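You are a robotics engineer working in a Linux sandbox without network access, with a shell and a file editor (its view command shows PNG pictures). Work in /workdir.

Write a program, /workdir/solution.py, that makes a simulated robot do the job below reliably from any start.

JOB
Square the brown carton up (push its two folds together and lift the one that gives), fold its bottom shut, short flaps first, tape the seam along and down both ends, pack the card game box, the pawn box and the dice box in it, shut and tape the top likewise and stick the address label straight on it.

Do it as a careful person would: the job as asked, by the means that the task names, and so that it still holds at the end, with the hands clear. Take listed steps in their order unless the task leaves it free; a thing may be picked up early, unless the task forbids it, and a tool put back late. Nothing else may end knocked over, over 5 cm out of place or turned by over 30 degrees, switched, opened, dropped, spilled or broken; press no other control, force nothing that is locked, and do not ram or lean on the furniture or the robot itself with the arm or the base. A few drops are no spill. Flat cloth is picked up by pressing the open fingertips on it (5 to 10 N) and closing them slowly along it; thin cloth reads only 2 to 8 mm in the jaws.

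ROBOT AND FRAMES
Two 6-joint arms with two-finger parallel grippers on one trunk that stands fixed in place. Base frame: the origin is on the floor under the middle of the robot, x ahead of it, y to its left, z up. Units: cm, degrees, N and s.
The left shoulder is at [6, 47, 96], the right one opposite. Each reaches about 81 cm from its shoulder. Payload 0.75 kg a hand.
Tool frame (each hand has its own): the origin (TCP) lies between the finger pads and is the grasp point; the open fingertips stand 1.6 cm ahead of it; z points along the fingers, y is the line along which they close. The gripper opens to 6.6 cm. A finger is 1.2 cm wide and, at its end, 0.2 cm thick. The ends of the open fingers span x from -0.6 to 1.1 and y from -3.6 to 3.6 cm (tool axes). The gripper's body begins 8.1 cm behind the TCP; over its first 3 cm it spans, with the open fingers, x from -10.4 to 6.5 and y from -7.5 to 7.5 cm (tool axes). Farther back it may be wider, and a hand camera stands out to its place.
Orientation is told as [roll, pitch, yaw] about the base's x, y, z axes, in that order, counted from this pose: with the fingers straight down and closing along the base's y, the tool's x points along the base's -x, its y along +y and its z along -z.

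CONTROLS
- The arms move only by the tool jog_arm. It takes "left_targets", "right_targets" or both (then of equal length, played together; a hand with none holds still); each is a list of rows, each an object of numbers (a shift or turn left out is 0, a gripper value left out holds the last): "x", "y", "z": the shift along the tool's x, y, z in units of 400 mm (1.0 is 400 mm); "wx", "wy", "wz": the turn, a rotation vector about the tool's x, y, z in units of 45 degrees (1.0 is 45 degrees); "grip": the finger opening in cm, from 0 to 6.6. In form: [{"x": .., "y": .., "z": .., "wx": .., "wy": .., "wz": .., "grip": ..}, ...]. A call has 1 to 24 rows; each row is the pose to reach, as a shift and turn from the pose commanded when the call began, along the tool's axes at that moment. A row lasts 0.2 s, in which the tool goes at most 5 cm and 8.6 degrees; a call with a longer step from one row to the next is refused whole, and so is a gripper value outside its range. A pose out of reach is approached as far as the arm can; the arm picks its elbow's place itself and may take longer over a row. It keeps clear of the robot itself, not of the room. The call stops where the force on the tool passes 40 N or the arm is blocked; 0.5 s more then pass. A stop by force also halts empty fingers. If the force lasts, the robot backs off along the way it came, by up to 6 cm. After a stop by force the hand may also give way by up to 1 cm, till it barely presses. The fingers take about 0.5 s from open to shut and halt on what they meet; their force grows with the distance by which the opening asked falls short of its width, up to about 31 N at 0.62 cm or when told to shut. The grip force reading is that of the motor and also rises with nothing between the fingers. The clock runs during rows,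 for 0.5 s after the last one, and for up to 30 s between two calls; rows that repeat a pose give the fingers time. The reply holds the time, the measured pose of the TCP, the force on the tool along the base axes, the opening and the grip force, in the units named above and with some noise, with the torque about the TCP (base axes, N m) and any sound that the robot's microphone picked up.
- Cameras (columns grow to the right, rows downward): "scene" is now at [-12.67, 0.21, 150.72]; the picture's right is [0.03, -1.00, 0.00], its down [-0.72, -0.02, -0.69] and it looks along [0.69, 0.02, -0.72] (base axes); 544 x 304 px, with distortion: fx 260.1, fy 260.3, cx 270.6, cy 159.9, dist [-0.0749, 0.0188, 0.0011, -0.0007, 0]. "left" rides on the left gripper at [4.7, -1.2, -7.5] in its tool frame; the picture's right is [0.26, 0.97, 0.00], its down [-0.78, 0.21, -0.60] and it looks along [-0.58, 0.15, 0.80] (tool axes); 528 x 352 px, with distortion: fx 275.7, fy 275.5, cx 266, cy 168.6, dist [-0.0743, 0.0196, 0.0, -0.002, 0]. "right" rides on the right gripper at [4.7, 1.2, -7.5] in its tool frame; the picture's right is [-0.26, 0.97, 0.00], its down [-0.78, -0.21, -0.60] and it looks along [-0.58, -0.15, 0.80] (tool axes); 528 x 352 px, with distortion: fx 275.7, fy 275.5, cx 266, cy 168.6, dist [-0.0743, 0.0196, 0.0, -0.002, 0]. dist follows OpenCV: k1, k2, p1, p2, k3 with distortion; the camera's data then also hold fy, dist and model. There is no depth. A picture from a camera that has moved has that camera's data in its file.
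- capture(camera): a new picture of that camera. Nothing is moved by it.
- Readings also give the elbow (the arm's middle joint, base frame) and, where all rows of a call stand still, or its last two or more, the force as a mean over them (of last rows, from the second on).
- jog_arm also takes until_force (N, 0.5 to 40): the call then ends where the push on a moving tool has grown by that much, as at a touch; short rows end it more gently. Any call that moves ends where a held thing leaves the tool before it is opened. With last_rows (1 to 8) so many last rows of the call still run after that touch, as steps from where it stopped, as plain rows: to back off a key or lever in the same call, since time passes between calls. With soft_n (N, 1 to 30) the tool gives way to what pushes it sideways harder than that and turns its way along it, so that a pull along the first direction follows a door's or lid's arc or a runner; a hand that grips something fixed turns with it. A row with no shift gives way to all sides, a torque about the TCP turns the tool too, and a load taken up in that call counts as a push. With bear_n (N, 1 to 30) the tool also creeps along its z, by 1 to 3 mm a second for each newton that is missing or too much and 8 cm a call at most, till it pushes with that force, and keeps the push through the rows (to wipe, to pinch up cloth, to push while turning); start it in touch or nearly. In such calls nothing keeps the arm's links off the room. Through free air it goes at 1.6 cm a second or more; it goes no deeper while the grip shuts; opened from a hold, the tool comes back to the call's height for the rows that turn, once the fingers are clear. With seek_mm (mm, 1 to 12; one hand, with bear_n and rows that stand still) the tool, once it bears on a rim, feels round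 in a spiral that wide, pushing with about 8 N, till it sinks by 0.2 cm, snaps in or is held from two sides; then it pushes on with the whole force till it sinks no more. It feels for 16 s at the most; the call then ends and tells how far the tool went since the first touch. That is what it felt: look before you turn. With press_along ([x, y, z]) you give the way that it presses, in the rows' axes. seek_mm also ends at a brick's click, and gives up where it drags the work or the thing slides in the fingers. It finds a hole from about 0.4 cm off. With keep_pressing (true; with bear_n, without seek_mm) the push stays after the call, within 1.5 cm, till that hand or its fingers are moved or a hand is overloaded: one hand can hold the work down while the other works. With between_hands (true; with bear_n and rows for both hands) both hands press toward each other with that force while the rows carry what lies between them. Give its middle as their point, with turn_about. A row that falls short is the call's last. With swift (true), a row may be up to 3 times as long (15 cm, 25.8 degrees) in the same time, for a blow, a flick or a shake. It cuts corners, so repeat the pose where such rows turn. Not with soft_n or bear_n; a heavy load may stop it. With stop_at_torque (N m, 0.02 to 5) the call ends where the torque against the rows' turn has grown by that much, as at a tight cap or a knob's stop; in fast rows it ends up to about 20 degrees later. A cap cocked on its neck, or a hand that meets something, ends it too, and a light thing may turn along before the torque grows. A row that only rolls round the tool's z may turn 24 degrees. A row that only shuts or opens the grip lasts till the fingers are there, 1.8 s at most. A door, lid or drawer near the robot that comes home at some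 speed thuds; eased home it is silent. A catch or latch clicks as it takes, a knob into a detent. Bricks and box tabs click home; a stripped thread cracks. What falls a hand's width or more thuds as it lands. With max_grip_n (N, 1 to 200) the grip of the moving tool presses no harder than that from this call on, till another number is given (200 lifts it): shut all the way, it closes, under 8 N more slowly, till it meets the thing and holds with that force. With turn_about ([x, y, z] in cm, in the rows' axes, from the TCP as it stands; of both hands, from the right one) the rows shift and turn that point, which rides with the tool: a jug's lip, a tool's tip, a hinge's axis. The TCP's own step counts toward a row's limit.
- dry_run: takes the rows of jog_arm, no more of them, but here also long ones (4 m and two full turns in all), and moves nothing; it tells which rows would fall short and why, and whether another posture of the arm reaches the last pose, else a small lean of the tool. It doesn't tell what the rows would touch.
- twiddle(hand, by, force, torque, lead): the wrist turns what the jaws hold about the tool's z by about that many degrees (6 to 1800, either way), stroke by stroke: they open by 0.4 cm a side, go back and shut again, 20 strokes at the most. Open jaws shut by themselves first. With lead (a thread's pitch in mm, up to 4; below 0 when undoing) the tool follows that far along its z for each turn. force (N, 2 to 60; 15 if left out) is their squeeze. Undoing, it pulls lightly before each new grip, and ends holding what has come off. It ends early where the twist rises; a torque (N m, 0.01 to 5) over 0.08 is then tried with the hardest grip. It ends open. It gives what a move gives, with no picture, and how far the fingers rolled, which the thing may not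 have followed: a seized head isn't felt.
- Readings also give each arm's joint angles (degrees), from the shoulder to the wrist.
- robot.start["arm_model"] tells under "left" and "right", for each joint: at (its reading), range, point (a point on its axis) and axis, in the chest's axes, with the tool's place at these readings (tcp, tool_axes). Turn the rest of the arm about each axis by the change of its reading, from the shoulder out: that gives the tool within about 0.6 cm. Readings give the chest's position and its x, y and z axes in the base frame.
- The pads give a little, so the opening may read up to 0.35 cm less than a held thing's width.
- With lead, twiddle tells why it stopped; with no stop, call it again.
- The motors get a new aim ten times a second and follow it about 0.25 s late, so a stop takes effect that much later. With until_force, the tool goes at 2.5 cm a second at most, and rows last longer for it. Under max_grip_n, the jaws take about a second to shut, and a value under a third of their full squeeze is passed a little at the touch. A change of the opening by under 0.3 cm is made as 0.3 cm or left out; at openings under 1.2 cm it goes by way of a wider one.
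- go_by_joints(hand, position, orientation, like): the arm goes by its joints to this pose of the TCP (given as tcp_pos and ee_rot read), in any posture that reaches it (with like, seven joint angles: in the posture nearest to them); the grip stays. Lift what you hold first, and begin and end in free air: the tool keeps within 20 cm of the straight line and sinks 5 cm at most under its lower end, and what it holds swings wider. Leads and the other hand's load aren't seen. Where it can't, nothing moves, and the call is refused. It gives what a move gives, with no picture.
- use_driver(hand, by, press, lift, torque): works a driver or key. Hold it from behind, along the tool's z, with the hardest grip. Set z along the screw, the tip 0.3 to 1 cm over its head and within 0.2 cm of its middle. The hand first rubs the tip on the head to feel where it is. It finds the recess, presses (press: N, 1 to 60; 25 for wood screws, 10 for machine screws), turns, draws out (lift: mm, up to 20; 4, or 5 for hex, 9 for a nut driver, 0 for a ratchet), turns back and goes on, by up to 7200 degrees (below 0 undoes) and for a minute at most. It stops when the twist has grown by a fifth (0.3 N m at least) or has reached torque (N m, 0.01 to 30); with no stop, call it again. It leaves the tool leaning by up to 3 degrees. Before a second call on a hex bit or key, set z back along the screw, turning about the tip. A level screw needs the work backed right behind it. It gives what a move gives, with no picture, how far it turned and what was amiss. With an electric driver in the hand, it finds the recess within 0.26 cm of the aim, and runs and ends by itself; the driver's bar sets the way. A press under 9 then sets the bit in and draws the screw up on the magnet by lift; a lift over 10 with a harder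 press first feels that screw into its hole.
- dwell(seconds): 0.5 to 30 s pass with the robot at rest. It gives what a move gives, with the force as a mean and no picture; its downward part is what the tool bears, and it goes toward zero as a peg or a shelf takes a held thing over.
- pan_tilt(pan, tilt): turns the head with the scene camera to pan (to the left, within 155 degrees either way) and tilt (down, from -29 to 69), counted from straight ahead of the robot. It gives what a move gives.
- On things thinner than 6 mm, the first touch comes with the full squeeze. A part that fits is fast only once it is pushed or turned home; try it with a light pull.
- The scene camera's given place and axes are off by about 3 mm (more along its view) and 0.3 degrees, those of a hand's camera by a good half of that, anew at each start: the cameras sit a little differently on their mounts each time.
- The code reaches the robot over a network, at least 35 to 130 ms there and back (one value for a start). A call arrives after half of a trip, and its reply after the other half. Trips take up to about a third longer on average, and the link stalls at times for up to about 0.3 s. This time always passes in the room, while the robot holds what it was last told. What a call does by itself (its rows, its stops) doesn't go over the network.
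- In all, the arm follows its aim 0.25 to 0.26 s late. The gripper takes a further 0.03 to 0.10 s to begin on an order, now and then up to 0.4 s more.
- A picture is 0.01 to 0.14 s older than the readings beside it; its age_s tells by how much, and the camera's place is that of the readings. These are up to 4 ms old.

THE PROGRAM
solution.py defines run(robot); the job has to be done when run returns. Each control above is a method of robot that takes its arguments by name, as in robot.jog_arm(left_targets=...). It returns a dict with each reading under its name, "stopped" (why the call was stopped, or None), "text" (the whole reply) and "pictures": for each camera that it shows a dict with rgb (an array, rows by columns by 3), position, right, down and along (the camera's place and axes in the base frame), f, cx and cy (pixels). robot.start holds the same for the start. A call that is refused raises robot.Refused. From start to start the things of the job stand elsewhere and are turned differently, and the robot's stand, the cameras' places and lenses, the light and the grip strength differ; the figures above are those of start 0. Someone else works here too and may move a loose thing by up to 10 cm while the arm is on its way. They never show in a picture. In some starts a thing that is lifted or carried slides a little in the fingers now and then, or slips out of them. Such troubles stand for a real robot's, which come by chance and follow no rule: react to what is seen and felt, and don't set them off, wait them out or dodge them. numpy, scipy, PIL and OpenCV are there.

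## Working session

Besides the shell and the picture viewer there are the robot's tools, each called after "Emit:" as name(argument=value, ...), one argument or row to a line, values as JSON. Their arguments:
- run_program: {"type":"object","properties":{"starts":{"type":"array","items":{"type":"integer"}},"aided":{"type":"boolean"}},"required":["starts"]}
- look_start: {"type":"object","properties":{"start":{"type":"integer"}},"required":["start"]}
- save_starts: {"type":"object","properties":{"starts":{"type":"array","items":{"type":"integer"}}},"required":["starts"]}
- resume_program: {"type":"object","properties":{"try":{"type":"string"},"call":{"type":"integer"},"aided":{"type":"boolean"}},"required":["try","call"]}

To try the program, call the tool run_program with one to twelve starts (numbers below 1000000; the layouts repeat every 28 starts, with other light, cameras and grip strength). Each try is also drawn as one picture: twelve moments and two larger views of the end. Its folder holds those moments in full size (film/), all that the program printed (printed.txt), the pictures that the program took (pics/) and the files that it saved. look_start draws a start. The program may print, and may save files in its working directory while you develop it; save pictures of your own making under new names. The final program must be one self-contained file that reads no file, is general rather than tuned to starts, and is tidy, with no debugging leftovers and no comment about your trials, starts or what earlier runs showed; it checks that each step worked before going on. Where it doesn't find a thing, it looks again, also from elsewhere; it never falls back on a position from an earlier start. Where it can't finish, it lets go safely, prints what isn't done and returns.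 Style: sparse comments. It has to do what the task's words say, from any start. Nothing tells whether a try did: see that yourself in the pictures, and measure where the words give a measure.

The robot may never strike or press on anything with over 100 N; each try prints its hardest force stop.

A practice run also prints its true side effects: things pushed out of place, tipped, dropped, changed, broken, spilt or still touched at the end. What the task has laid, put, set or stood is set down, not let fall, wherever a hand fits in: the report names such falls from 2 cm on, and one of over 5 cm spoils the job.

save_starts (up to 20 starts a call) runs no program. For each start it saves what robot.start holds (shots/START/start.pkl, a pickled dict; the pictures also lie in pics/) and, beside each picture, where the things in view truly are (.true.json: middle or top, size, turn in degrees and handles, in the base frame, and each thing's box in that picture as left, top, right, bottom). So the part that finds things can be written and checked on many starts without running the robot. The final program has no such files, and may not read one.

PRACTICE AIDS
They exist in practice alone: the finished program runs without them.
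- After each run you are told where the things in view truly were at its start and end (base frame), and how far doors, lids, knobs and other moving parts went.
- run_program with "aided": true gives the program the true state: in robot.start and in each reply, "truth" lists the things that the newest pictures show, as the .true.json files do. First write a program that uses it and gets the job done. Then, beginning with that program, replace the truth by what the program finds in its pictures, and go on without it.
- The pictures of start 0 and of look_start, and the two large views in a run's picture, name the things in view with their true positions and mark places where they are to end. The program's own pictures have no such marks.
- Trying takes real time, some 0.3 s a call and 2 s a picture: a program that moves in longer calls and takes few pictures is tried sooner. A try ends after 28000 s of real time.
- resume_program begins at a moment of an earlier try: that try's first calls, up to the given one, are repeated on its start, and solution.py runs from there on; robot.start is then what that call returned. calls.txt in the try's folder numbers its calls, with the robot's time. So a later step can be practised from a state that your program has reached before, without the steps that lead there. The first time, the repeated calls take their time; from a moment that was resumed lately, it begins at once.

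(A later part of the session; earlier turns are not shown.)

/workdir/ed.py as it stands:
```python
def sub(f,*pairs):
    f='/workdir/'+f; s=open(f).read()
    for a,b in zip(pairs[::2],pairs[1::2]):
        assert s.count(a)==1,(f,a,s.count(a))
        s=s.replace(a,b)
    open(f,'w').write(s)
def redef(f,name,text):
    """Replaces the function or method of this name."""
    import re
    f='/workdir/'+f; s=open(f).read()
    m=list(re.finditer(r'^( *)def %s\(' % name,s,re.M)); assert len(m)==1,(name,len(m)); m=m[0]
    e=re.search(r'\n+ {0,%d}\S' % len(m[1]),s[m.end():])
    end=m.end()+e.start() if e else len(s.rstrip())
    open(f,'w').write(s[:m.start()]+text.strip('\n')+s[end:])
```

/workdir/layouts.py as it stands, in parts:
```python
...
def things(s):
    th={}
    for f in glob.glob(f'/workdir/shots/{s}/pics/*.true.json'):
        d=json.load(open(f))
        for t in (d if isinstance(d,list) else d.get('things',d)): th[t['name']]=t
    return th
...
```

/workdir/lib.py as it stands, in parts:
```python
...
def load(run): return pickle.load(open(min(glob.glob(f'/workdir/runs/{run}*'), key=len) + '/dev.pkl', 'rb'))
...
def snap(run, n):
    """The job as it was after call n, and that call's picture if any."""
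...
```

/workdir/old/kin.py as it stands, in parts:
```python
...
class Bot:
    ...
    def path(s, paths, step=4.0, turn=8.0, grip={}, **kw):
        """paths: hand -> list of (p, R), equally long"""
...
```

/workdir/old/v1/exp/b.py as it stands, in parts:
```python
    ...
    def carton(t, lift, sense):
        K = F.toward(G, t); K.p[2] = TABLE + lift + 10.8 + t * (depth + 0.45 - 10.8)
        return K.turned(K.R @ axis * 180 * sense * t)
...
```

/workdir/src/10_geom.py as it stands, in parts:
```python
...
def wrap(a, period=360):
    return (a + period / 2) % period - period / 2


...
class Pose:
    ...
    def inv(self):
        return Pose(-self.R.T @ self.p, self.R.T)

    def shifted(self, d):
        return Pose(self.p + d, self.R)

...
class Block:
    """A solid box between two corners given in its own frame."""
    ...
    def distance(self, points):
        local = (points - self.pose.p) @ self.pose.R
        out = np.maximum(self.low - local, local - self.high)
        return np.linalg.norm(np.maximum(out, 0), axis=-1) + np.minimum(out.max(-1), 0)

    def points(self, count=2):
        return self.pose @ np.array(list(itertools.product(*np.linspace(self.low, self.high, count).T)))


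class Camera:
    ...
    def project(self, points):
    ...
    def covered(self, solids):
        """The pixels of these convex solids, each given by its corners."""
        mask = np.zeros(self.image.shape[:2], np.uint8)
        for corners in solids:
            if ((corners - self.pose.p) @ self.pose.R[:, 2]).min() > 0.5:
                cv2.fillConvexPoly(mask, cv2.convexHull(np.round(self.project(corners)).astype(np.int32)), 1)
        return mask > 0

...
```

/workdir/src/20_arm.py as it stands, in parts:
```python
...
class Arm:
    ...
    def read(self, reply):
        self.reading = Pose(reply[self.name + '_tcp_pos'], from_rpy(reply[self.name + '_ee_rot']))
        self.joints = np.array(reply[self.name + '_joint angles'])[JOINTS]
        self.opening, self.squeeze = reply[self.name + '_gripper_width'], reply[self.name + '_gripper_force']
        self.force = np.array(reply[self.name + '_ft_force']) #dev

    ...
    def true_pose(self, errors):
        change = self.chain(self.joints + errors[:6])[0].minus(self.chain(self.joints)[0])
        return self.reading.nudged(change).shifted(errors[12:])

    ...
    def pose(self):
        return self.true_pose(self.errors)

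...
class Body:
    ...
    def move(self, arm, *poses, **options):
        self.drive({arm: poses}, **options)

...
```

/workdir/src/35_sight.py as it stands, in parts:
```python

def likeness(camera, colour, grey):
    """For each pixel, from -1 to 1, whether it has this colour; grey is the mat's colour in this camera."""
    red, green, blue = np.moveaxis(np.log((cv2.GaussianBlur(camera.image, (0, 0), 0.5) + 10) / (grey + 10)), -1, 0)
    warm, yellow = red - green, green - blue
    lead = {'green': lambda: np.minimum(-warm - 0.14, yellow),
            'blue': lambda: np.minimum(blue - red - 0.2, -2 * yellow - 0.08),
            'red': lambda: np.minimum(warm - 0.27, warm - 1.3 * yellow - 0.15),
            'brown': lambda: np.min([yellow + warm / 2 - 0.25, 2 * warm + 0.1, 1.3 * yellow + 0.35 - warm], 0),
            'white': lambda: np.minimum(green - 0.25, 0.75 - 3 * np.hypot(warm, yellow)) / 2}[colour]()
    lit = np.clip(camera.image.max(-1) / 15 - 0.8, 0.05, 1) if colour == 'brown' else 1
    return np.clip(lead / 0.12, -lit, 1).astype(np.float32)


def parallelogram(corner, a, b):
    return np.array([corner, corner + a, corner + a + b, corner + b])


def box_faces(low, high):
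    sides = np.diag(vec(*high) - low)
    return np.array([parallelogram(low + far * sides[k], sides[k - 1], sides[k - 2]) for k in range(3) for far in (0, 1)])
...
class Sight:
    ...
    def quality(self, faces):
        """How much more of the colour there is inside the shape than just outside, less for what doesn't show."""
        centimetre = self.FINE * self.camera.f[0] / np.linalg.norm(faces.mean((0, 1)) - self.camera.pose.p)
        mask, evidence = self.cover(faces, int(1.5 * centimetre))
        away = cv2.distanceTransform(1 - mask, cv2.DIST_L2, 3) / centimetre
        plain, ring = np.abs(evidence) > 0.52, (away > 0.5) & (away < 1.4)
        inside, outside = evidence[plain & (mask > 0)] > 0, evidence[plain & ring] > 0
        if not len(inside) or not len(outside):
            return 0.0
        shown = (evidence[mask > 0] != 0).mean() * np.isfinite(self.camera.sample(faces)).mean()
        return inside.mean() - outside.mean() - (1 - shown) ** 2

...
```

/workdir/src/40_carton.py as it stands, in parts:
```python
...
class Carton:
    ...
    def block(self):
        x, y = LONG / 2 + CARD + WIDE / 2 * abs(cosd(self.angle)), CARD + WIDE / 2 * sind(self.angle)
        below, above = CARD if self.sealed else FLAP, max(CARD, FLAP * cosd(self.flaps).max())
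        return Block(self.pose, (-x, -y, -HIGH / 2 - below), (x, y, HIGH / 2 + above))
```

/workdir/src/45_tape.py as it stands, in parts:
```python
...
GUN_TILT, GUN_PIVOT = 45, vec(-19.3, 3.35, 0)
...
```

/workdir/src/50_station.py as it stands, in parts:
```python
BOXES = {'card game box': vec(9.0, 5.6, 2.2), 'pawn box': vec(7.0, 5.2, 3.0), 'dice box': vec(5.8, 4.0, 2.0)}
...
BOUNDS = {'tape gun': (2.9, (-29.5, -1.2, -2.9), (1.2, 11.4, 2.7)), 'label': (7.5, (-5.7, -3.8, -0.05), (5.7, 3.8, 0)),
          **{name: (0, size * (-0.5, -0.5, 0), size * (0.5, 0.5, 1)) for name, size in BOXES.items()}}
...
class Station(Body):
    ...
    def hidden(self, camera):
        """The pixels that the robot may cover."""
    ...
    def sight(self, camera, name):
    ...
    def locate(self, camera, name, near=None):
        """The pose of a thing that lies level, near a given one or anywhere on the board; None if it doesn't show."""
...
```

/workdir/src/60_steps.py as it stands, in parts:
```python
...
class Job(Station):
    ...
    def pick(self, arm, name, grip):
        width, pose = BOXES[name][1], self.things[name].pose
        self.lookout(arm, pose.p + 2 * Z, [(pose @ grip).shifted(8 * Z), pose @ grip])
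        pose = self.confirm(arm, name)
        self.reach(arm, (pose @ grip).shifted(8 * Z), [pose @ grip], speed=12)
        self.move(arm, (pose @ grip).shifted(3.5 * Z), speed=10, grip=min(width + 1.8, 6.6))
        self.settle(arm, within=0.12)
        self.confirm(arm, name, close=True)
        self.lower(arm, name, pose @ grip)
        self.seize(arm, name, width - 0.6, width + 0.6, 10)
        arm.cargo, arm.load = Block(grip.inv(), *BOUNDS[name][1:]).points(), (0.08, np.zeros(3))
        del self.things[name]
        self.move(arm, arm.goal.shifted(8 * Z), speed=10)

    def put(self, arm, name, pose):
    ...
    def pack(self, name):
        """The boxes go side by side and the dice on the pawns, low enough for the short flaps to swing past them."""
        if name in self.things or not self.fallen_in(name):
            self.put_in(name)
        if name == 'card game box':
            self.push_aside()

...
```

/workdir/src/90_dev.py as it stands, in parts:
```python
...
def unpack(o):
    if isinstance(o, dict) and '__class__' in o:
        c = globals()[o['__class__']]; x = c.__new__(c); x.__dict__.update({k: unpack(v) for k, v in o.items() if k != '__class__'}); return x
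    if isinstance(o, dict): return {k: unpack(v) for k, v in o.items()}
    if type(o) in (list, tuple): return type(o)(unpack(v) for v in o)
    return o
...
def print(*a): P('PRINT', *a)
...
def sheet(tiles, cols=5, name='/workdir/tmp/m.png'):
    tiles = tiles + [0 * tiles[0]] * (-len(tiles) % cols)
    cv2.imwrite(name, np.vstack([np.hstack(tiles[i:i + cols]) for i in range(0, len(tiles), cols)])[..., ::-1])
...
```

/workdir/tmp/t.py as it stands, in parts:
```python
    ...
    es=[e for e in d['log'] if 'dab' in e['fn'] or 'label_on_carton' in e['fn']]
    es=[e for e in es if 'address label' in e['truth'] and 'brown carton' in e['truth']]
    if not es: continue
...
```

View /workdir/tmp/m.png

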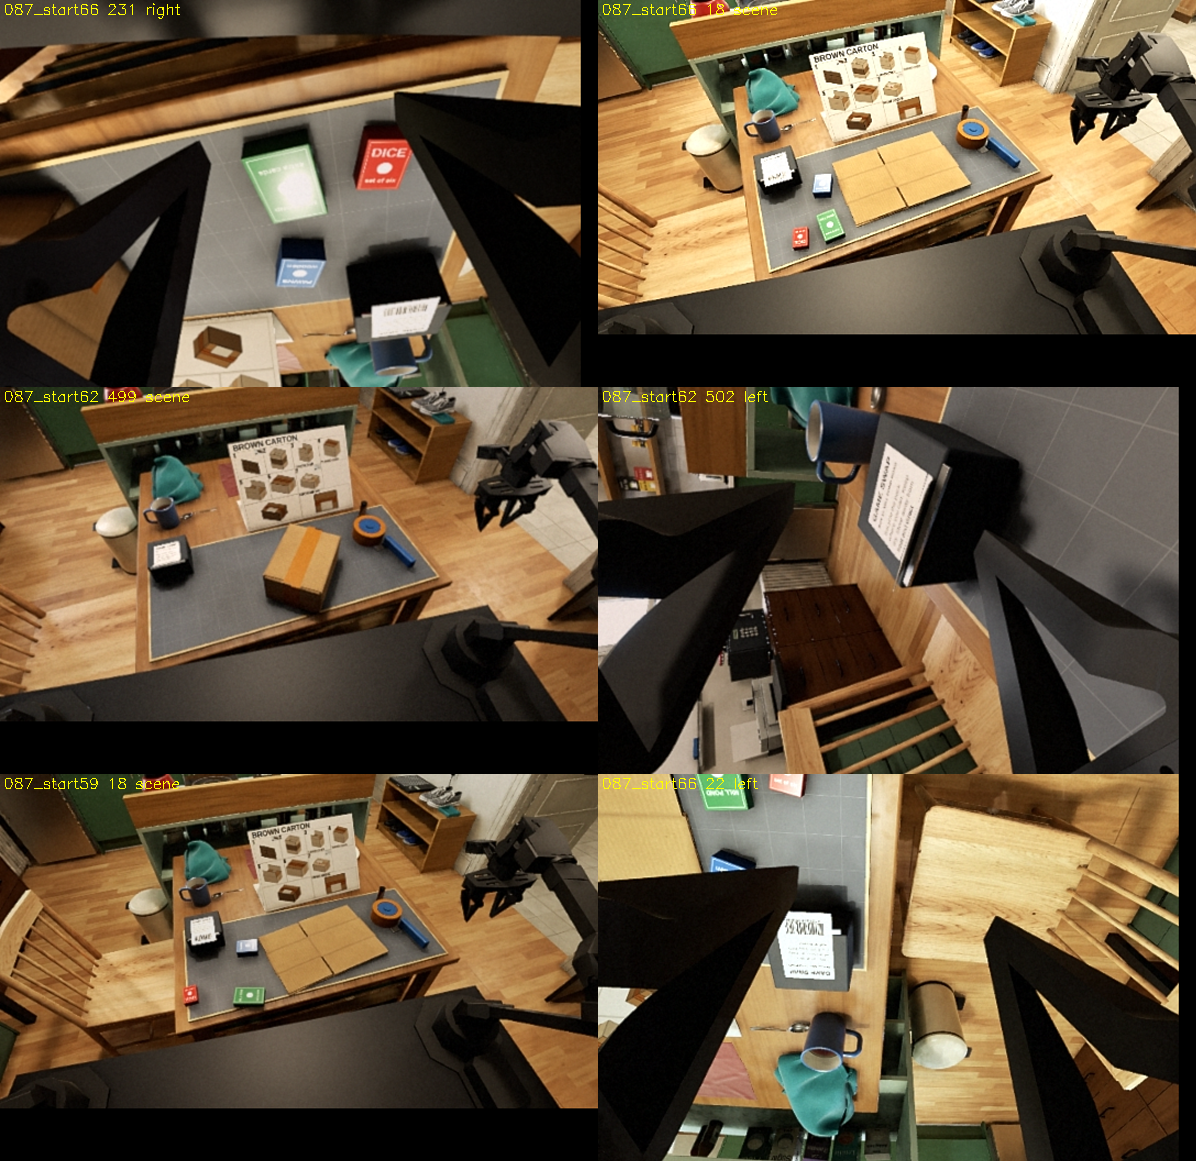

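```bash
cd /workdir && ./lg 087_start62 | sed -n '/see card/,$p' | grep -v "tip\|inside\|far f\|top f\|near f\|G roller\|crease\|tape gun" | cut -c1-140 | head -50; python3 - <<'E'
import sys; sys.path.insert(0,'/workdir')
from lib import *
d=load('087_start62'); last=None
for e in d['log']:
    t=e['truth'].get('address label')
    if t and (t['centre'],t['tilt'])!=last: last=(t['centre'],t['tilt']); print(e['n'],last,e['fn'][-5:-2]) if e['n']<520 else 0
tiles=[]
j,_=snap('087_start62',30); p=j.things['label'].pose.p
ns=[n for n in sorted(d['pics']) if d['pics'][n][0]=='scene' and 200<n<520]
for n in ns[::2][:19]+[514]:
    c=Camera(*d['pics'][n]); u,v=c.project(p).astype(int); im=np.ascontiguousarray(c.image[v-20:v+40,u-25:u+25].astype(np.uint8)); im=cv2.resize(im,None,fx=2.4,fy=2.4,interpolation=cv2.INTER_CUBIC); cv2.putText(im,str(n),(2,12),0,0.45,(255,255,0)); tiles.append(im)
sheet(tiles,10)
E
```

```text
[18] see card game box q0.98 err [-0.1 -0] 1 
[18] see pawn box q0.86 err [0.1 -0] -3 
[18] see dice box q0.97 err [-0.1 -0] -1 
[19] see [45.1 -11.9 76.8] yaw 96.1 z [0.99 0.11 0] th 3.3 [0 0 0 0] q0.99 
[19] shift 13.08 lean (0, 0)
[22] see [45 -11.8 76.8] yaw 96.1 z [0.99 0.11 0] th 3.8 [0 0 0 0] q0.99 err [-0.3 -0.1] -0.1 th+2 [0 0 0 0]
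[27] C [45.4 -11.2 77.5] yaw 95.4 z [1 0.09 0] th 2.0 [0 -0 0 0]
[29] C [45.4 -11 78.6] yaw 95.8 z [0.99 0.1 0] th 15.8 [0 -0 0 0]
[43] see [46.1 -18.7 84.2] yaw 97.5 z [0.99 0.13 0] th 81.2 [0 0 0 0] q0.99 err [0.1 -0.1] 0.7 th+1 [0 0 0 0]
[45] see [46.1 -18.7 84.2] yaw 97.6 z [0.99 0.13 0] th 81.2 [0 0 0 0] q0.99 err [0.1 -0.1] 0.7 th+1 [0 0 0 0]
[54] scores [np.float64(7151.0), np.float64(5714.0)]
[54] see [42.9 -14.2 89] yaw -59.8 th 101.1 [0 0 0 0] q0.97 err [-0.2 -0.2] 0.5 th+2 [0 0 -1 0]
[57] see [42.9 -14.3 89] yaw -60.0 th 101.1 [0 0 0 0] q0.96 err [-0.2 -0.2] 0.2 th+2 [0 0 -1 0]
[62] see [43.2 -15 89] yaw -57.1 th 92.1 [35 35 0 0] q0.84 err [-0.1 -0.4] 2.7 th+2 [-15 1 -0 0]
[64] C [43.3 -14.7 89] yaw -59.9 th 90.4 [62 50 0 -0]
[71] see [43.3 -14.8 89] yaw -58.1 th 92.4 [66 63 0 0] q0.98 err [0.1 -0.3] 1.9 th+0 [0 -3 -0 0]
[73] see [43.3 -14.8 89] yaw -57.7 th 92.4 [66 63 0 0] q0.98 err [0.1 -0.3] 2.2 th+0 [0 -3 -0 0]
[80] see [43.3 -15.4 89] yaw -58.6 th 92.4 [94 63 0 0] q0.98 err [0 -0.4] 1.0 th+0 [-3 -3 -0 0]
[83] see [43.2 -15.4 89] yaw -58.6 th 92.4 [94 63 0 0] q0.94 err [-0 -0.4] 0.9 th+0 [-3 -3 -0 0]
[85] STOPPED jog_arm stopped in row 1 (right hand): the held thing left the tool; the commanded pose is now the measured one
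[91] see [43.4 -15.5 89] yaw -59.1 th 92.4 [94 94 0 0] q0.98 err [0.1 -0.3] 1.1 th+0 [-3 -4 -0 0]
[93] see [43.4 -15.5 89] yaw -58.7 th 92.4 [94 94 0 0] q0.98 err [0.1 -0.3] 1.6 th+0 [-3 -4 -0 0]
[101] see [42.6 -14.4 89] yaw -31.4 th 92.4 [94 94 0 0] q0.97 err [0 -0.3] 1.0 th+0 [-3 -4 -0 -0]
[105] see [42.6 -14.4 89] yaw -31.4 th 92.4 [94 94 0 0] q0.97 err [0 -0.3] 1.0 th+0 [-3 -4 -0 -0]
[110] see [42.8 -14.7 89] yaw -31.1 th 92.4 [94 94 36 36] q0.95 err [0.1 -0.2] 1.7 th+0 [-3 -3 2 1]
[114] see [42.4 -14.8 89] yaw -31.9 th 90.4 [94 94 90 90] q0.93 err [0.1 -0.3] 1.1 th+3 [-3 -3 -0 -0]
[119] see [42.5 -14.9 89] yaw -31.8 th 89.3 [94 94 90 90] q0.91 err [0.2 -0.3] 1.1 th+2 [-3 -3 -0 -0]
[120] gun (0, 0)
[122] gun (0, 0)
[168] SOUND heard: snap
[182] see [42.5 -14.8 89] yaw -32.0 th 89.0 [94 94 90 90] q0.98 err [0.1 -0.3] 1.3 th+1 [-3 -3 -0 -0]
[189] see [42.5 -14.8 89] yaw -31.7 th 89.3 [94 94 90 90] q0.97 err [0.1 -0.3] 1.4 th+2 [-3 -3 -0 -0]
[194] C [42.3 -14.5 91.9] yaw -31.7 th 87.7 [97 97 90 90]
[194] closed in 0.19
[196] C [41.2 -16.1 97.5] yaw -50.0 z [-0.69 -0.17 0.71] th 87.8 [97 97 90 90]
[196] closed in 0.12
[198] C [41 -16.5 93.4] yaw -96.9 z [0.84 0.2 0.51] th 92.2 [-0 0 0 -0]
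[198] closed in 0.13
[200] C [42.9 -16 83] yaw -115.1 z [-0.02 0.04 1] th 92.2 [-0 0 0 -0]
[200] closed in 0.2
[210] scores [np.float64(5804.0), np.float64(5658.0)]
[210] see [43.1 -16.2 81.2] yaw -113.2 th 92.2 [0 0 0 0] q0.96 err [0.2 -0.2] 1.8 th+0 [0 -0 -0 0]
[212] see [43.1 -16.2 81.2] yaw -113.0 th 92.4 [0 0 0 0] q0.87 err [0.2 -0.2] 1.9 th+0 [0 -0 -0 0]
[220] see [42.2 -23.9 81.2] yaw -90.1 th 91.3 [0 0 0 0] q0.99 err [0.1 -0.3] -1.1 th-1 [0 -0 -0 0]
[221] card game box relay left [34 3 75.9] 25.0 [0 0 -0] [-0 0 1.9]
[223] see card game box q0.95 err [-0.1 -0.1] 0 
[228] see card game box q0.84 err [-0.1 -0.1] 0 
[239] see card game box q0.82 err [0.1 0] 0 
[244] see card game box q0.72 err [0.1 0.2] 1 
[252] see [42.5 -24 81.2] yaw -88.9 th 92.4 [0 0 0 0] q0.97 err [0.4 -0.3] 0.1 th+0 [0 -0 -0 0]
1 ([52.3, 24.4, 83.4], 0) ['run', 'experiment', 'survey']
286 ([52.8, 24.5, 84.7], 0) ['relay', 'pick', 'move']
287 ([52.7, 24.4, 84.7], 0) ['relay', 'reach', 'move']
506 ([52.3, 24.4, 83.4], 0) ['stick_label', 'peel_label', 'move']
507 ([53.0, 24.5, 83.7], 3) ['insist', 'stick_label', 'peel_label']
509 ([51.6, 25.5, 83.3], 1) ['experiment', 'insist', 'let_go']
```

View /workdir/tmp/m.png

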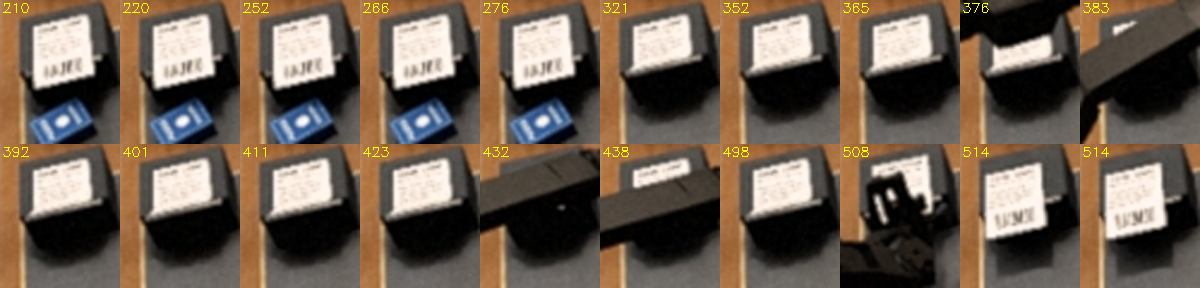

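```bash
cd /workdir && python3 - <<'E'
from ed import *
sub('src/60_steps.py','''        del self.things[name]
        self.move(arm, arm.goal.shifted(8 * Z), speed=10)
''','''        out = self.out_from_under_label(self.things.pop(name))
        self.move(arm, *(arm.goal.shifted(shift) for shift in (3.4 * Z, 3.4 * Z + out, 8 * Z + out)), speed=10)

    def out_from_under_label(self, box):
        """The shift after which this box can be lifted past the label's free end."""
        label = self.things['label'].pose
        x, y, _ = (label.inv() @ box.points(4)).T
        return -label.R @ X * np.clip(x[np.abs(y) < 5.3] + 7.5, 0, 5).max(initial=0)
''')
E
cat > cases.py <<'E'
import sys; sys.path.insert(0,'/workdir')
from lib import *
out=[]
for path in sorted(glob.glob('runs/07[0-5]_start*')+glob.glob('runs/08[037]_start*')):
    run=os.path.basename(path)
    try: d=load(run)
    except Exception: continue
    lines=open(path+'/log.txt').read()
    for e in d['log']:
        n=e['n']
        if n not in d['pics'] or n not in d['snaps'] or n-1 not in d['snaps']: continue
        fn=e['fn']; names=re.findall(r'\[%d\] +see (card game box|pawn box|dice box|tape gun|label)'%n,lines)
        kind='confirm' if 'confirm' in fn else 'inside' if 'shows_inside' in fn else 'scene' if d['pics'][n][0]=='scene' and ('put_in' in fn or 'survey' in fn) and 'get_bearings' not in fn and 'swivel' not in fn and 'enter' not in fn else None
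        if not kind: continue
        j0,_=snap(run,n-1); j,cam=snap(run,n)
        try: true={k:true_pose(j,k) for k in BOUNDS}
        except KeyError: continue
        j.things=j0.things if len(j0.things)>4 else j.things; j.backdrop=None
        cam.image=cam.image.astype(np.uint8)
        out.append(pack(dict(run=run,n=n,kind=kind+('' if kind!='confirm' or 'look' in fn else '_close'),names=names,job={k:v for k,v in j.__dict__.items() if k in('left','right','things','board','carton')},cam=cam,true=true)))
pickle.dump(out,open('tmp/cases.pkl','wb'))
import collections; print(len(out),collections.Counter(c['kind'] for c in out))
E
time python3 cases.py; ls -la tmp/cases.pkl; df -h /workdir | tail -1
```

```text
1310 Counter({'confirm': 417, 'scene': 397, 'confirm_close': 356, 'inside': 140})
-rw-r--r-- 1 agent agent 728763064 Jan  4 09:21 tmp/cases.pkl
/dev/vda        252G  9.3G   72G  12% /
real	0m12.665s
user	0m6.738s
sys	0m2.329s
```

```bash
cd /workdir && cat > ev.py <<'E'
import sys; sys.path.insert(0,'/workdir')
import os; os.environ['OMP_NUM_THREADS']=os.environ['OPENBLAS_NUM_THREADS']='1'
from lib import *
import multiprocessing as mp
cv2.setNumThreads(1)
CASES=pickle.load(open('/workdir/tmp/cases.pkl','rb'))
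def get(k):
    c=unpack(CASES[k]); j=Job.__new__(Job); j.__dict__.update(c['job']); j.arms=(j.left,j.right); c['cam'].image=c['cam'].image.astype(np.float32); return c,j
def one(k):
    c,j=get(k); cam=c['cam']; res=[]
    def rec(name,mode,near):
        p=j.locate(cam,name,near); t=c['true'][name]
        err=(np.linalg.norm((p.p-t.p)[:2]),abs(wrap(p.yaw-t.yaw,180))) if p else (np.nan,np.nan)
        res.append((k,c['run'],c['n'],name,mode,j.seen[0],*err))
    if c['kind'].startswith('confirm'):
        for name in c['names']:
            if name in BOXES and name in j.things:
                moved=np.linalg.norm((j.things[name].pose.p-c['true'][name].p)[:2])>1.5
                rec(name,c['kind']+'_moved'*int(moved),j.things[name].pose)
    elif c['kind']=='scene':
        for name in BOXES:
            if name in j.things or c['n']<25: rec(name,'scene',None)
            else: rec(name,'absent',None)
    return res
if __name__=='__main__':
    R=[r for rs in mp.Pool(2).map(one,range(len(CASES)),8) for r in rs]
    pickle.dump(R,open('/workdir/tmp/'+sys.argv[1]+'.pkl','wb'))
    for mode in sorted({r[4] for r in R}):
        for name in BOXES:
            a=np.array([r[5:] for r in R if r[4]==mode and r[3]==name])
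            if len(a): print(mode,name[:4],len(a),'none',np.isnan(a[:,1]).sum(),'q',np.round(np.percentile(a[:,0],(0,3,10,50,100)),2),'err',np.round(np.nanpercentile(np.r_[a[:,1],0],(50,97,100)),2),'yaw',np.round(np.nanpercentile(np.r_[a[:,2],0],(50,97,100)),1))
E
time python3 ev.py base
```

```text
absent card 238 none 238 q [0.   0.   0.   0.3  0.45] err [0. 0. 0.] yaw [0. 0. 0.]
absent pawn 139 none 138 q [0.   0.   0.   0.   0.93] err [0.06 0.12 0.13] yaw [0.7 1.3 1.3]
absent dice 42 none 32 q [0.14 0.19 0.29 0.51 0.8 ] err [19.95 43.74 44.54] yaw [61.2 67.3 67.9]
confirm card 83 none 7 q [0.41 0.42 0.74 0.95 0.99] err [0.15 0.32 0.46] yaw [0.3 0.9 1.2]
confirm pawn 91 none 0 q [0.53 0.7  0.87 0.95 1.  ] err [0.15 0.3  0.37] yaw [0.3 1.  1.4]
confirm dice 95 none 0 q [0.67 0.78 0.89 0.94 0.96] err [0.16 0.39 2.75] yaw [0.5 1.6 8.2]
confirm_close card 75 none 0 q [0.54 0.61 0.63 0.71 0.87] err [0.19 0.48 0.58] yaw [0.2 0.8 1. ]
confirm_close pawn 89 none 0 q [0.53 0.64 0.71 0.77 0.92] err [0.16 0.34 0.4 ] yaw [0.3 1.2 1.5]
confirm_close dice 88 none 0 q [0.58 0.79 0.84 0.89 0.92] err [0.16 0.37 0.4 ] yaw [0.5 1.1 1.1]
confirm_close_moved card 1 none 0 q [0.51 0.51 0.51 0.51 0.51] err [0.11 0.2  0.21] yaw [0.1 0.2 0.2]
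confirm_close_moved pawn 1 none 1 q [0. 0. 0. 0. 0.] err [0. 0. 0.] yaw [0. 0. 0.]
confirm_close_moved dice 6 none 1 q [0.   0.08 0.25 0.64 0.91] err [0.59 2.49 2.74] yaw [ 0.5 80.9 89.2]
confirm_moved pawn 1 none 1 q [0.23 0.23 0.23 0.23 0.23] err [0. 0. 0.] yaw [0. 0. 0.]
confirm_moved dice 4 none 0 q [0.71 0.71 0.71 0.71 0.86] err [4.91 5.06 5.08] yaw [36.7 37.3 37.3]
scene card 159 none 0 q [0.93 0.93 0.95 0.98 1.  ] err [0.18 0.52 0.65] yaw [0.6 1.7 3. ]
scene pawn 258 none 17 q [0.44 0.47 0.77 0.95 1.  ] err [0.26 0.72 0.78] yaw [ 1.4  5.5 67.5]
scene dice 355 none 0 q [0.65 0.86 0.93 0.96 1.  ] err [0.28 0.73 1.76] yaw [ 0.8  4.  44.5]
real	2m58.103s
user	5m51.489s
sys	0m0.528s
```

```bash
cd /workdir && cat > show.py <<'E'
from ev import *
R=pickle.load(open('/workdir/tmp/'+sys.argv[1]+'.pkl','rb'))
def show(rows,cols=8,size=140):
    tiles=[]
    for r in rows:
        c,j=get(r[0]); name=r[3]
        j.locate(c['cam'],name,j.things[name].pose if r[4].startswith('confirm') else None)
        q,s,(faces,w)=j.seen; uv=c['cam'].project(faces); m=uv.mean((0,1)); h=max(14,np.ptp(uv,axis=(0,1)).max()*0.8); k=size/2/h
        A=np.array([[k,0,size/2-k*m[0]],[0,k,size/2-k*m[1]]])
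        im=cv2.warpAffine(c['cam'].image.astype(np.uint8),A,(size,size)); e=cv2.warpAffine(np.repeat((127+127*s.coarse)[...,None],3,2).astype(np.uint8),A,(size,size))
        for f in uv: cv2.polylines(e,[np.int32(f@A[:,:2].T+A[:,2])],True,(255,0,255))
        cv2.putText(im,f'{r[1][:3]}_{r[1][9:]}:{r[2]} {q:.2f}',(1,10),0,0.36,(255,255,0)); tiles+=[im,e]
    sheet(tiles,cols)
def uniq(rows):
    seen=set(); return [r for r in rows if (r[1],r[3],r[4]) not in seen and not seen.add((r[1],r[3],r[4]))]
rows=uniq([r for r in R if r[4]=='absent' and r[6]>3])[:4]+uniq([r for r in R if r[4] in('scene','confirm','confirm_close') and (not r[6]<1.0 or r[7]>8)])+uniq(sorted([r for r in R if r[4] in('confirm','confirm_close') and r[6]<1],key=lambda r:r[5]))[:5]
for r in rows[:20]: print(r[1:5],np.round(r[5:],2))
show(rows[:20])
E
python3 show.py base
```

```text
('070_start17', 372, 'dice box', 'absent') [ 0.68 19.15 61.18]
('073_start14', 339, 'dice box', 'absent') [ 0.8  19.87 61.18]
('074_start1', 341, 'dice box', 'absent') [ 0.67 20.77 63.35]
('074_start12', 359, 'dice box', 'absent') [ 0.66 44.54 57.55]
('073_start19', 372, 'dice box', 'confirm') [0.87 2.75 8.24]
('073_start19', 378, 'dice box', 'scene') [0.97 1.76 1.  ]
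('080_start31', 18, 'pawn box', 'scene') [ 0.68  0.65 64.99]
('083_start40', 330, 'dice box', 'scene') [0.95 1.01 0.31]
('087_start59', 18, 'pawn box', 'scene') [0.6 nan nan]
('087_start66', 18, 'pawn box', 'scene') [0.61  nan  nan]
('087_start66', 231, 'card game box', 'confirm') [0.44  nan  nan]
('070_start17', 261, 'pawn box', 'confirm_close') [0.53 0.08 0.47]
('083_start46', 346, 'pawn box', 'confirm') [0.53 0.18 0.08]
('075_start30', 247, 'card game box', 'confirm_close') [0.54 0.15 0.31]
('087_start67', 267, 'pawn box', 'confirm_close') [0.56 0.31 0.17]
('075_start34', 314, 'dice box', 'confirm_close') [0.58 0.19 0.58]
```

View /workdir/tmp/m.png

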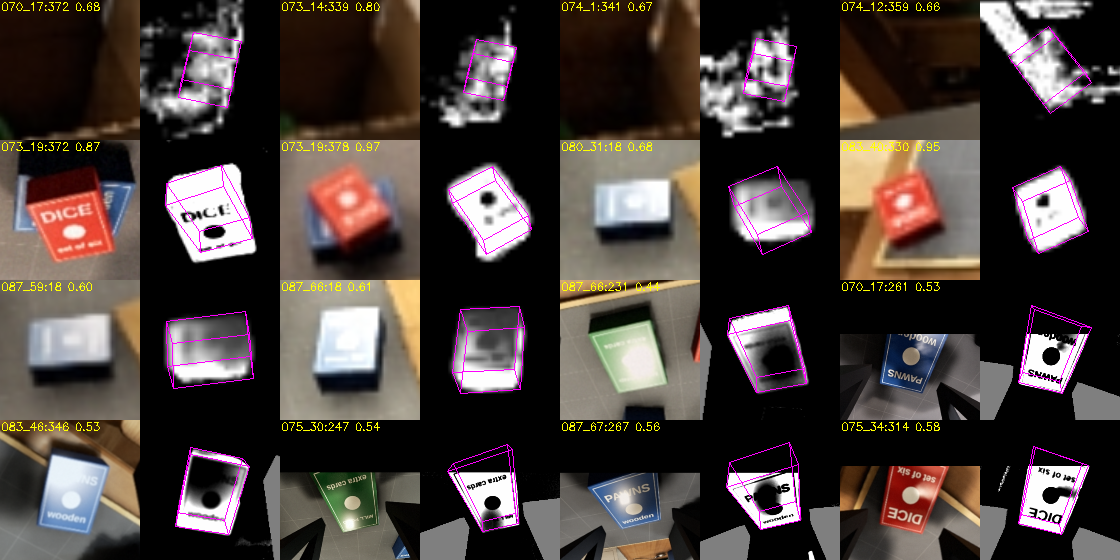

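```bash
cd /workdir && python3 - <<'E'
from ed import *
redef('src/35_sight.py','likeness','''
def likeness(camera, colour, grey):
    """For each pixel, from -1 to 1, whether it has this colour; grey is the mat's colour in this camera."""
    red, green, blue = np.moveaxis(np.log((cv2.GaussianBlur(camera.image, (0, 0), 0.5) + 10) / (grey + 10)), -1, 0)
    warm, yellow = red - green, green - blue
    lead = {'green': lambda: np.minimum(-warm - 0.14, yellow),
            'blue': lambda: np.minimum(blue - red - 0.2, -2 * yellow - 0.08),
            'red': lambda: np.minimum(warm - 0.27, warm - 1.3 * yellow - 0.15),
            'brown': lambda: np.min([yellow + warm / 2 - 0.25, 2 * warm + 0.1, 1.3 * yellow + 0.35 - warm], 0),
            'white': lambda: np.minimum(green - 0.25, 0.75 - 3 * np.hypot(warm, yellow)) / 2}[colour]()
    # Deep shade and the glare on glossy things tell little.
    least, most = -1, np.clip(2 * red + 1.4, 0.5, 1) if colour == 'red' else 1
    if colour == 'brown':
        least = -np.clip(camera.image.max(-1) / 15 - 0.8, 0.05, 1)
    elif colour != 'white':
        glare = np.clip(np.min([red, green, blue], 0) / 0.3 - 0.4, 0, 1)
        lead, least = lead + 0.05 * glare, 0.9 * glare - 1
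    return np.clip(lead / 0.12, least, most).astype(np.float32)
''')
sub('src/35_sight.py','''        inside, outside = evidence[plain & (mask > 0)] > 0, evidence[plain & ring] > 0
''','''        inside, outside = evidence[plain & (mask > 0)] > 0, evidence[(evidence != 0) & ring] > 0.52
''')
E
python3 ev.py g1; python3 show.py g1
```

```text
absent card 238 none 238 q [0.   0.   0.   0.3  0.46] err [0. 0. 0.] yaw [0. 0. 0.]
absent pawn 139 none 138 q [0.   0.   0.   0.   0.93] err [0.07 0.13 0.14] yaw [0.7 1.3 1.3]
absent dice 42 none 42 q [0. 0. 0. 0. 0.] err [0. 0. 0.] yaw [0. 0. 0.]
confirm card 83 none 0 q [0.92 0.93 0.96 0.99 1.  ] err [0.16 0.33 0.46] yaw [0.3 0.9 1.2]
confirm pawn 91 none 0 q [0.92 0.96 0.97 0.99 1.  ] err [0.15 0.3  0.37] yaw [0.3 1.  1.4]
confirm dice 95 none 0 q [0.92 0.96 0.98 0.99 1.  ] err [0.16 0.38 2.88] yaw [0.4 1.5 8.4]
confirm_close card 75 none 0 q [0.63 0.64 0.67 0.78 0.94] err [0.19 0.48 0.58] yaw [0.3 0.8 1. ]
confirm_close pawn 89 none 0 q [0.57 0.74 0.75 0.86 0.98] err [0.16 0.34 0.4 ] yaw [0.3 1.2 1.5]
confirm_close dice 88 none 0 q [0.68 0.87 0.92 0.98 1.  ] err [0.17 0.36 0.39] yaw [0.4 0.9 1.1]
confirm_close_moved card 1 none 0 q [0.52 0.52 0.52 0.52 0.52] err [0.11 0.2  0.21] yaw [0.1 0.2 0.2]
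confirm_close_moved pawn 1 none 1 q [0. 0. 0. 0. 0.] err [0. 0. 0.] yaw [0. 0. 0.]
confirm_close_moved dice 6 none 1 q [0.   0.09 0.29 0.66 0.98] err [0.61 2.6  2.77] yaw [15.8 87.9 89. ]
confirm_moved pawn 1 none 1 q [0.27 0.27 0.27 0.27 0.27] err [0. 0. 0.] yaw [0. 0. 0.]
confirm_moved dice 4 none 0 q [0.84 0.84 0.84 0.84 0.96] err [5.3  5.5  5.51] yaw [34.4 36.4 36.5]
scene card 159 none 0 q [0.95 0.96 0.96 0.98 1.  ] err [0.19 0.52 0.65] yaw [0.5 2.  3.1]
scene pawn 258 none 0 q [0.79 0.81 0.9  0.96 1.  ] err [0.25 0.64 0.73] yaw [ 1.4  4.7 12.3]
scene dice 355 none 0 q [0.76 0.9  0.95 0.98 1.  ] err [0.28 0.76 3.39] yaw [ 0.8  3.8 43.3]
('073_start19', 372, 'dice box', 'confirm') [0.97 2.88 8.43]
('073_start19', 378, 'dice box', 'scene') [1.   1.86 2.11]
('083_start40', 272, 'dice box', 'scene') [0.96 1.   0.47]
('087_start59', 229, 'pawn box', 'scene') [ 0.79  0.15 12.26]
('070_start17', 261, 'pawn box', 'confirm_close') [0.57 0.08 0.47]
('072_start12', 244, 'card game box', 'confirm_close') [0.63 0.25 0.11]
('074_start12', 243, 'card game box', 'confirm_close') [0.64 0.26 0.15]
('083_start46', 312, 'card game box', 'confirm_close') [0.64 0.23 0.17]
('087_start59', 236, 'card game box', 'confirm_close') [0.64 0.47 0.41]
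```

View /workdir/tmp/m.png

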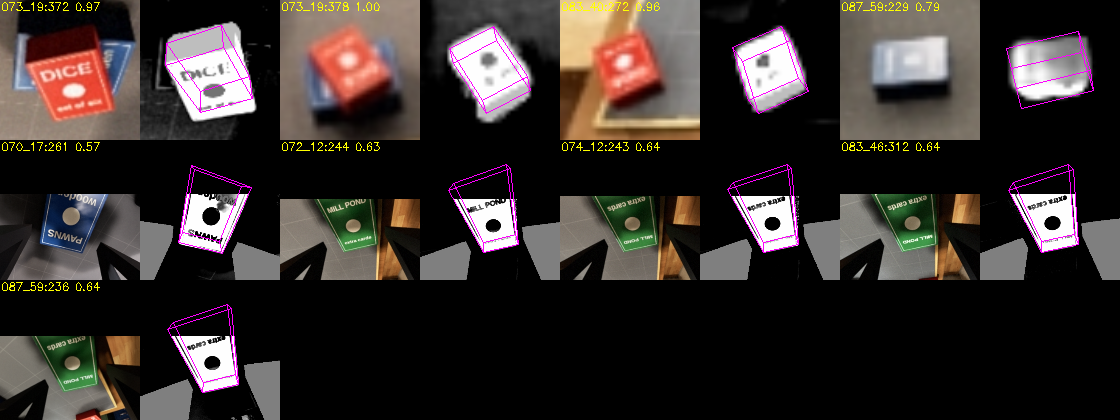

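```bash
cd /workdir && cat > ev2.py <<'E'
from ev import *
def two(k):
    c,j=get(k); cam=c['cam']; res=[]
    def rec(name,mode,near):
        p=j.locate(cam,name,near); t=c['true'][name]; at=GUN_PIVOT if name=='tape gun' else np.zeros(3)
        err=(np.linalg.norm((p@at-t@at)[:2]),abs(wrap(p.yaw-t.yaw,180))) if p else (np.nan,np.nan)
        res.append((k,c['run'],c['n'],name,mode,j.seen[0],*err))
    if c['kind'].startswith('confirm'):
        for name in c['names']:
            if name not in BOXES and name in j.things: rec(name,c['kind'],j.things[name].pose)
    elif c['kind']=='scene' and c['n']==18:
        for name in ('tape gun','label'): rec(name,'scene',None)
    elif c['kind']=='inside':
        inside = cam.covered([Block(j.carton.pose, (-10, -7.5, 0), (10, 7.5, 0)).points()])
        inside &= (cam.image.max(-1) > 45) & ~j.hidden(cam)
        for name in BOXES:
            e=j.sight(cam, name).coarse[inside]; isin=j.carton.block().distance(c['true'][name].p+Z)<0
            res.append((k,c['run'],c['n'],name,'in' if isin else 'out',(e>(-0.9 if name[0]=='c' else 0)).sum(),(e>0).sum(),((e>-0.9)&(cam.image[inside].min(-1)<100)).sum()))
    return res
if __name__=='__main__':
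    R=[r for rs in mp.Pool(2).map(two,range(len(CASES)),8) for r in rs]
    pickle.dump(R,open('/workdir/tmp/two.pkl','wb'))
    for mode in sorted({r[4] for r in R}):
        for name in BOUNDS:
            a=np.array([r[5:] for r in R if r[4]==mode and r[3]==name])
            if len(a) and mode in('in','out'): print(mode,name[:4],len(a),*[np.round(np.percentile(a[:,k],(0,3,10,50,90,100))) for k in range(3 if name[0]=='c' else 1)])
            elif len(a): print(mode,name[:4],len(a),'none',np.isnan(a[:,1]).sum(),'q',np.round(np.percentile(a[:,0],(0,3,10,50,100)),2),'err',np.round(np.nanpercentile(np.r_[a[:,1],0],(50,97,100)),2),'yaw',np.round(np.nanpercentile(np.r_[a[:,2],0],(50,97,100)),1))
E
python3 ev2.py; for s in 59 65; do ./lg 087_start$s | grep "far f\|near f\|top f\|PRINT the tape\|roller" | cut -c1-700; done
```

```text
confirm tape 100 none 0 q [0.76 0.88 0.89 0.91 0.97] err [0.24 0.41 0.54] yaw [0.4 1.8 3.2]
confirm labe 43 none 0 q [0.74 0.8  0.83 0.92 0.99] err [0.2  0.36 3.57] yaw [0.2 0.5 1.3]
confirm_close tape 96 none 0 q [0.85 0.86 0.87 0.89 0.94] err [0.29 0.45 0.67] yaw [0.2 2.  2.3]
in card 136 [2120. 2486. 2680. 3417. 4018. 6242.] [  20.   75.  284. 1387. 2688. 3618.] [ 226.  305.  373.  979. 2002. 4117.]
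in pawn 88 [   0.    4.  130. 1233. 2245. 2809.]
in dice 42 [1912. 1926. 2003. 2125. 2248. 2332.]
out card 4 [0. 0. 0. 0. 0. 0.] [0. 0. 0. 0. 0. 0.] [0. 0. 0. 0. 0. 0.]
out pawn 52 [  0.   0.   0.   0. 173. 484.]
out dice 98 [ 0.  0.  0.  0.  0. 67.]
scene tape 48 none 0 q [0.9  0.9  0.91 0.93 0.96] err [0.22 0.61 0.75] yaw [0.4 2.3 3.5]
scene labe 48 none 0 q [0.87 0.95 0.99 1.   1.  ] err [0.25 0.65 0.89] yaw [0.2 1.2 1.6]
[139] G roller [-0.1 -0.4 -0.1] turn [-0 2 -1] 2.17
[147] far f4.8 sk7 sl0.0 y-0.3 (12.4,-0.3,-3.9) (12.4,0.4,-4.0)R (12.4,0.1,-1.1)R
[164] top f4.8 sk0 sl-0.2 y0.0 (8.8,0.1,1.6)R (8.8,-0.0,1.6) (6.5,-0.3,1.5)R (3.8,-0.0,1.5)R (0.9,-0.1,1.5)R (-1.7,0.2,1.6)R (-4.0,0.1,1.5)R (-6.8,0.1,1.5)R (-8.9,0.1,1.5)R
[173] near f5.4 sk0 sl-1.3 y0.4 (-12.5,0.6,-0.9) (-12.5,0.5,-1.5)R (-12.6,0.3,-5.0)R
[178] G roller [-0.4 -1.9 -0.1] turn [-2 2 -7] 2.28
[440] G roller [0.5 -0.2 0.6] turn [-1 0 -0] 2.17
[449] far f5.6 sk8 sl0.0 y-0.3 (-18.9,0.5,2.3)S (12.7,-0.9,-4.3) (12.7,-0.5,-4.5)R (12.6,-1.0,-1.9) (12.6,-1.8,-1.6)R
[495] G roller [-0.2 -0.3 4.4] turn [1 -11 -1] 2.17
[502] PRINT the tape has not stuck all along; trying again
[537] G roller [0.1 -0.4 0.4] turn [-1 1 -1] 2.17
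[545] far f4.8 sk6 sl0.0 y-0.3 (9.0,-1.0,1.4)R (8.6,-1.5,1.5) (6.1,-1.2,1.4) (5.9,-1.0,1.5)R (3.0,-1.5,1.4) (3.2,-1.2,1.4) (5.8,-2.5,1.5) (5.6,-2.7,1.5) (2.8,-3.0,1.5) (2.9,-3.0,1.5) (5.4,-1.6,1.5) (5.6,-1.5,1.5) (2.9,-1.6,1.5) (2.9,-1.6,1.5) (5.6,-4.8,1.6) (5.7,-4.8,1.6) (3.0,-5.2,1.5) (3.0,-5.3,1.6) (5.9,-1.6,1.6) (5.6,-2.0,1.6) (3.2,-2.5,1.6) (3.1,-2.3,1.7) (12.4,-0.5,-4.0) (12.4,-0.3,-4.1)R (12.5,-0.2,-1.5)R
[560] top f4.8 sk0 sl-0.2 y0.0 (8.6,-0.4,1.5) (8.7,-0.3,1.5)R (6.1,-0.5,1.4)R (3.2,-0.1,1.4)R (0.8,-0.3,1.4)R (-1.9,-0.0,1.4)R (-4.5,-0.1,1.4)R (-7.0,-0.3,1.4)R (-9.7,0.0,1.4)R
[568] near f5.4 sk0 sl-1.7 y0.4 (-12.7,-0.1,-1.2) (-12.6,-0.3,-2.1)R (-12.7,-0.5,-5.8)R
[573] G roller [-0.3 -2.2 0] turn [1 1 -7] 2.32
[131] G roller [-0.1 -0.4 -0.1] turn [-0 2 -1] 2.18
[139] far f4.8 sk6 sl0.0 y-0.3 (12.6,-0.5,-4.4) (12.4,0.5,-4.3)R (12.5,0.2,-1.6)R
[156] top f4.8 sk0 sl0.3 y0.0 (8.9,0.4,1.6)R (8.5,-0.0,1.6) (6.0,0.1,1.6)R (3.3,0.2,1.5)R (0.5,0.3,1.6)R (-2.2,0.2,1.5)R (-4.6,0.1,1.6)R (-7.3,0.1,1.5)R (-10.1,0.5,1.6)R
[200] G roller [0.3 -0.7 -0.4] turn [1 2 -2] 2.21
[207] PRINT the tape has not stuck all along; trying again
[243] G roller [0.2 -0.3 0.2] turn [-1 -0 -0] 2.16
[251] far f4.8 sk6 sl0.0 y-0.3 (-12.4,0.5,-1.4)R (-12.4,0.5,-1.8)R (-12.4,0.5,-5.2) (-12.4,0.4,-6.0) (-12.3,-0.4,-3.7) (-12.3,-0.4,-3.7)R (-12.4,-0.6,-6.4) (-12.2,-0.4,-6.4) (-12.2,1.3,-3.9) (-12.2,1.3,-3.9) (-12.2,1.3,-6.5) (-12.2,1.3,-6.5) (-12.2,-1.4,-3.9) (-12.2,-1.4,-3.9) (-12.0,-1.5,-6.4) (-12.1,-1.4,-6.5) (-12.1,2.4,-3.8) (-12.1,2.5,-3.8) (-12.0,2.3,-6.3) (-12.2,2.5,-6.5) (12.4,-0.7,-4.3) (12.7,-0.0,-4.3)R (12.5,0.3,-1.4)R
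[266] top f4.8 sk0 sl0.6 y0.0 (8.9,0.4,1.6)R (8.8,-0.2,2.0) (5.8,0.3,1.6)R (3.1,0.3,1.5)R (0.6,0.4,1.5)R (-1.9,0.3,1.5)R (-4.5,0.2,1.5)R (-7.2,0.2,1.5)R (-9.8,0.6,1.5)R
[275] near f5.4 sk0 sl-0.8 y0.4 (-12.6,0.5,-1.4) (-12.6,0.8,-2.2)R (-12.5,0.8,-5.4)R
[280] G roller [0.3 -1.6 -0.9] turn [-2 3 -5] 2.25
[588] G roller [-0.1 -0.3 -0.1] turn [-0 2 -0] 2.18
[596] far f4.8 sk5 sl0.0 y-0.3 (-18.9,0.9,1.9)S (12.6,0.3,-3.8) (12.6,0.4,-4.1)R (12.6,0.6,-1.3)R
[612] top f5.6 sk0 sl0.1 y0.0 (8.7,0.2,1.5)R (8.6,0.1,1.5) (6.3,-0.3,1.4)R (3.2,0.2,1.4)R (0.5,0.3,1.4)R (-1.9,0.3,1.4)R (-4.5,0.2,1.4)R (-7.5,0.1,1.4) (-7.5,0.0,1.4)R (-9.9,0.3,1.4)R
[620] near f5.4 sk0 sl-0.9 y0.4 (-12.6,0.4,-1.3) (-12.6,0.2,-1.9)R (-12.6,-0.2,-5.2)R
[625] G roller [-0 -1.4 -0.5] turn [-0 2 -4] 2.25
```

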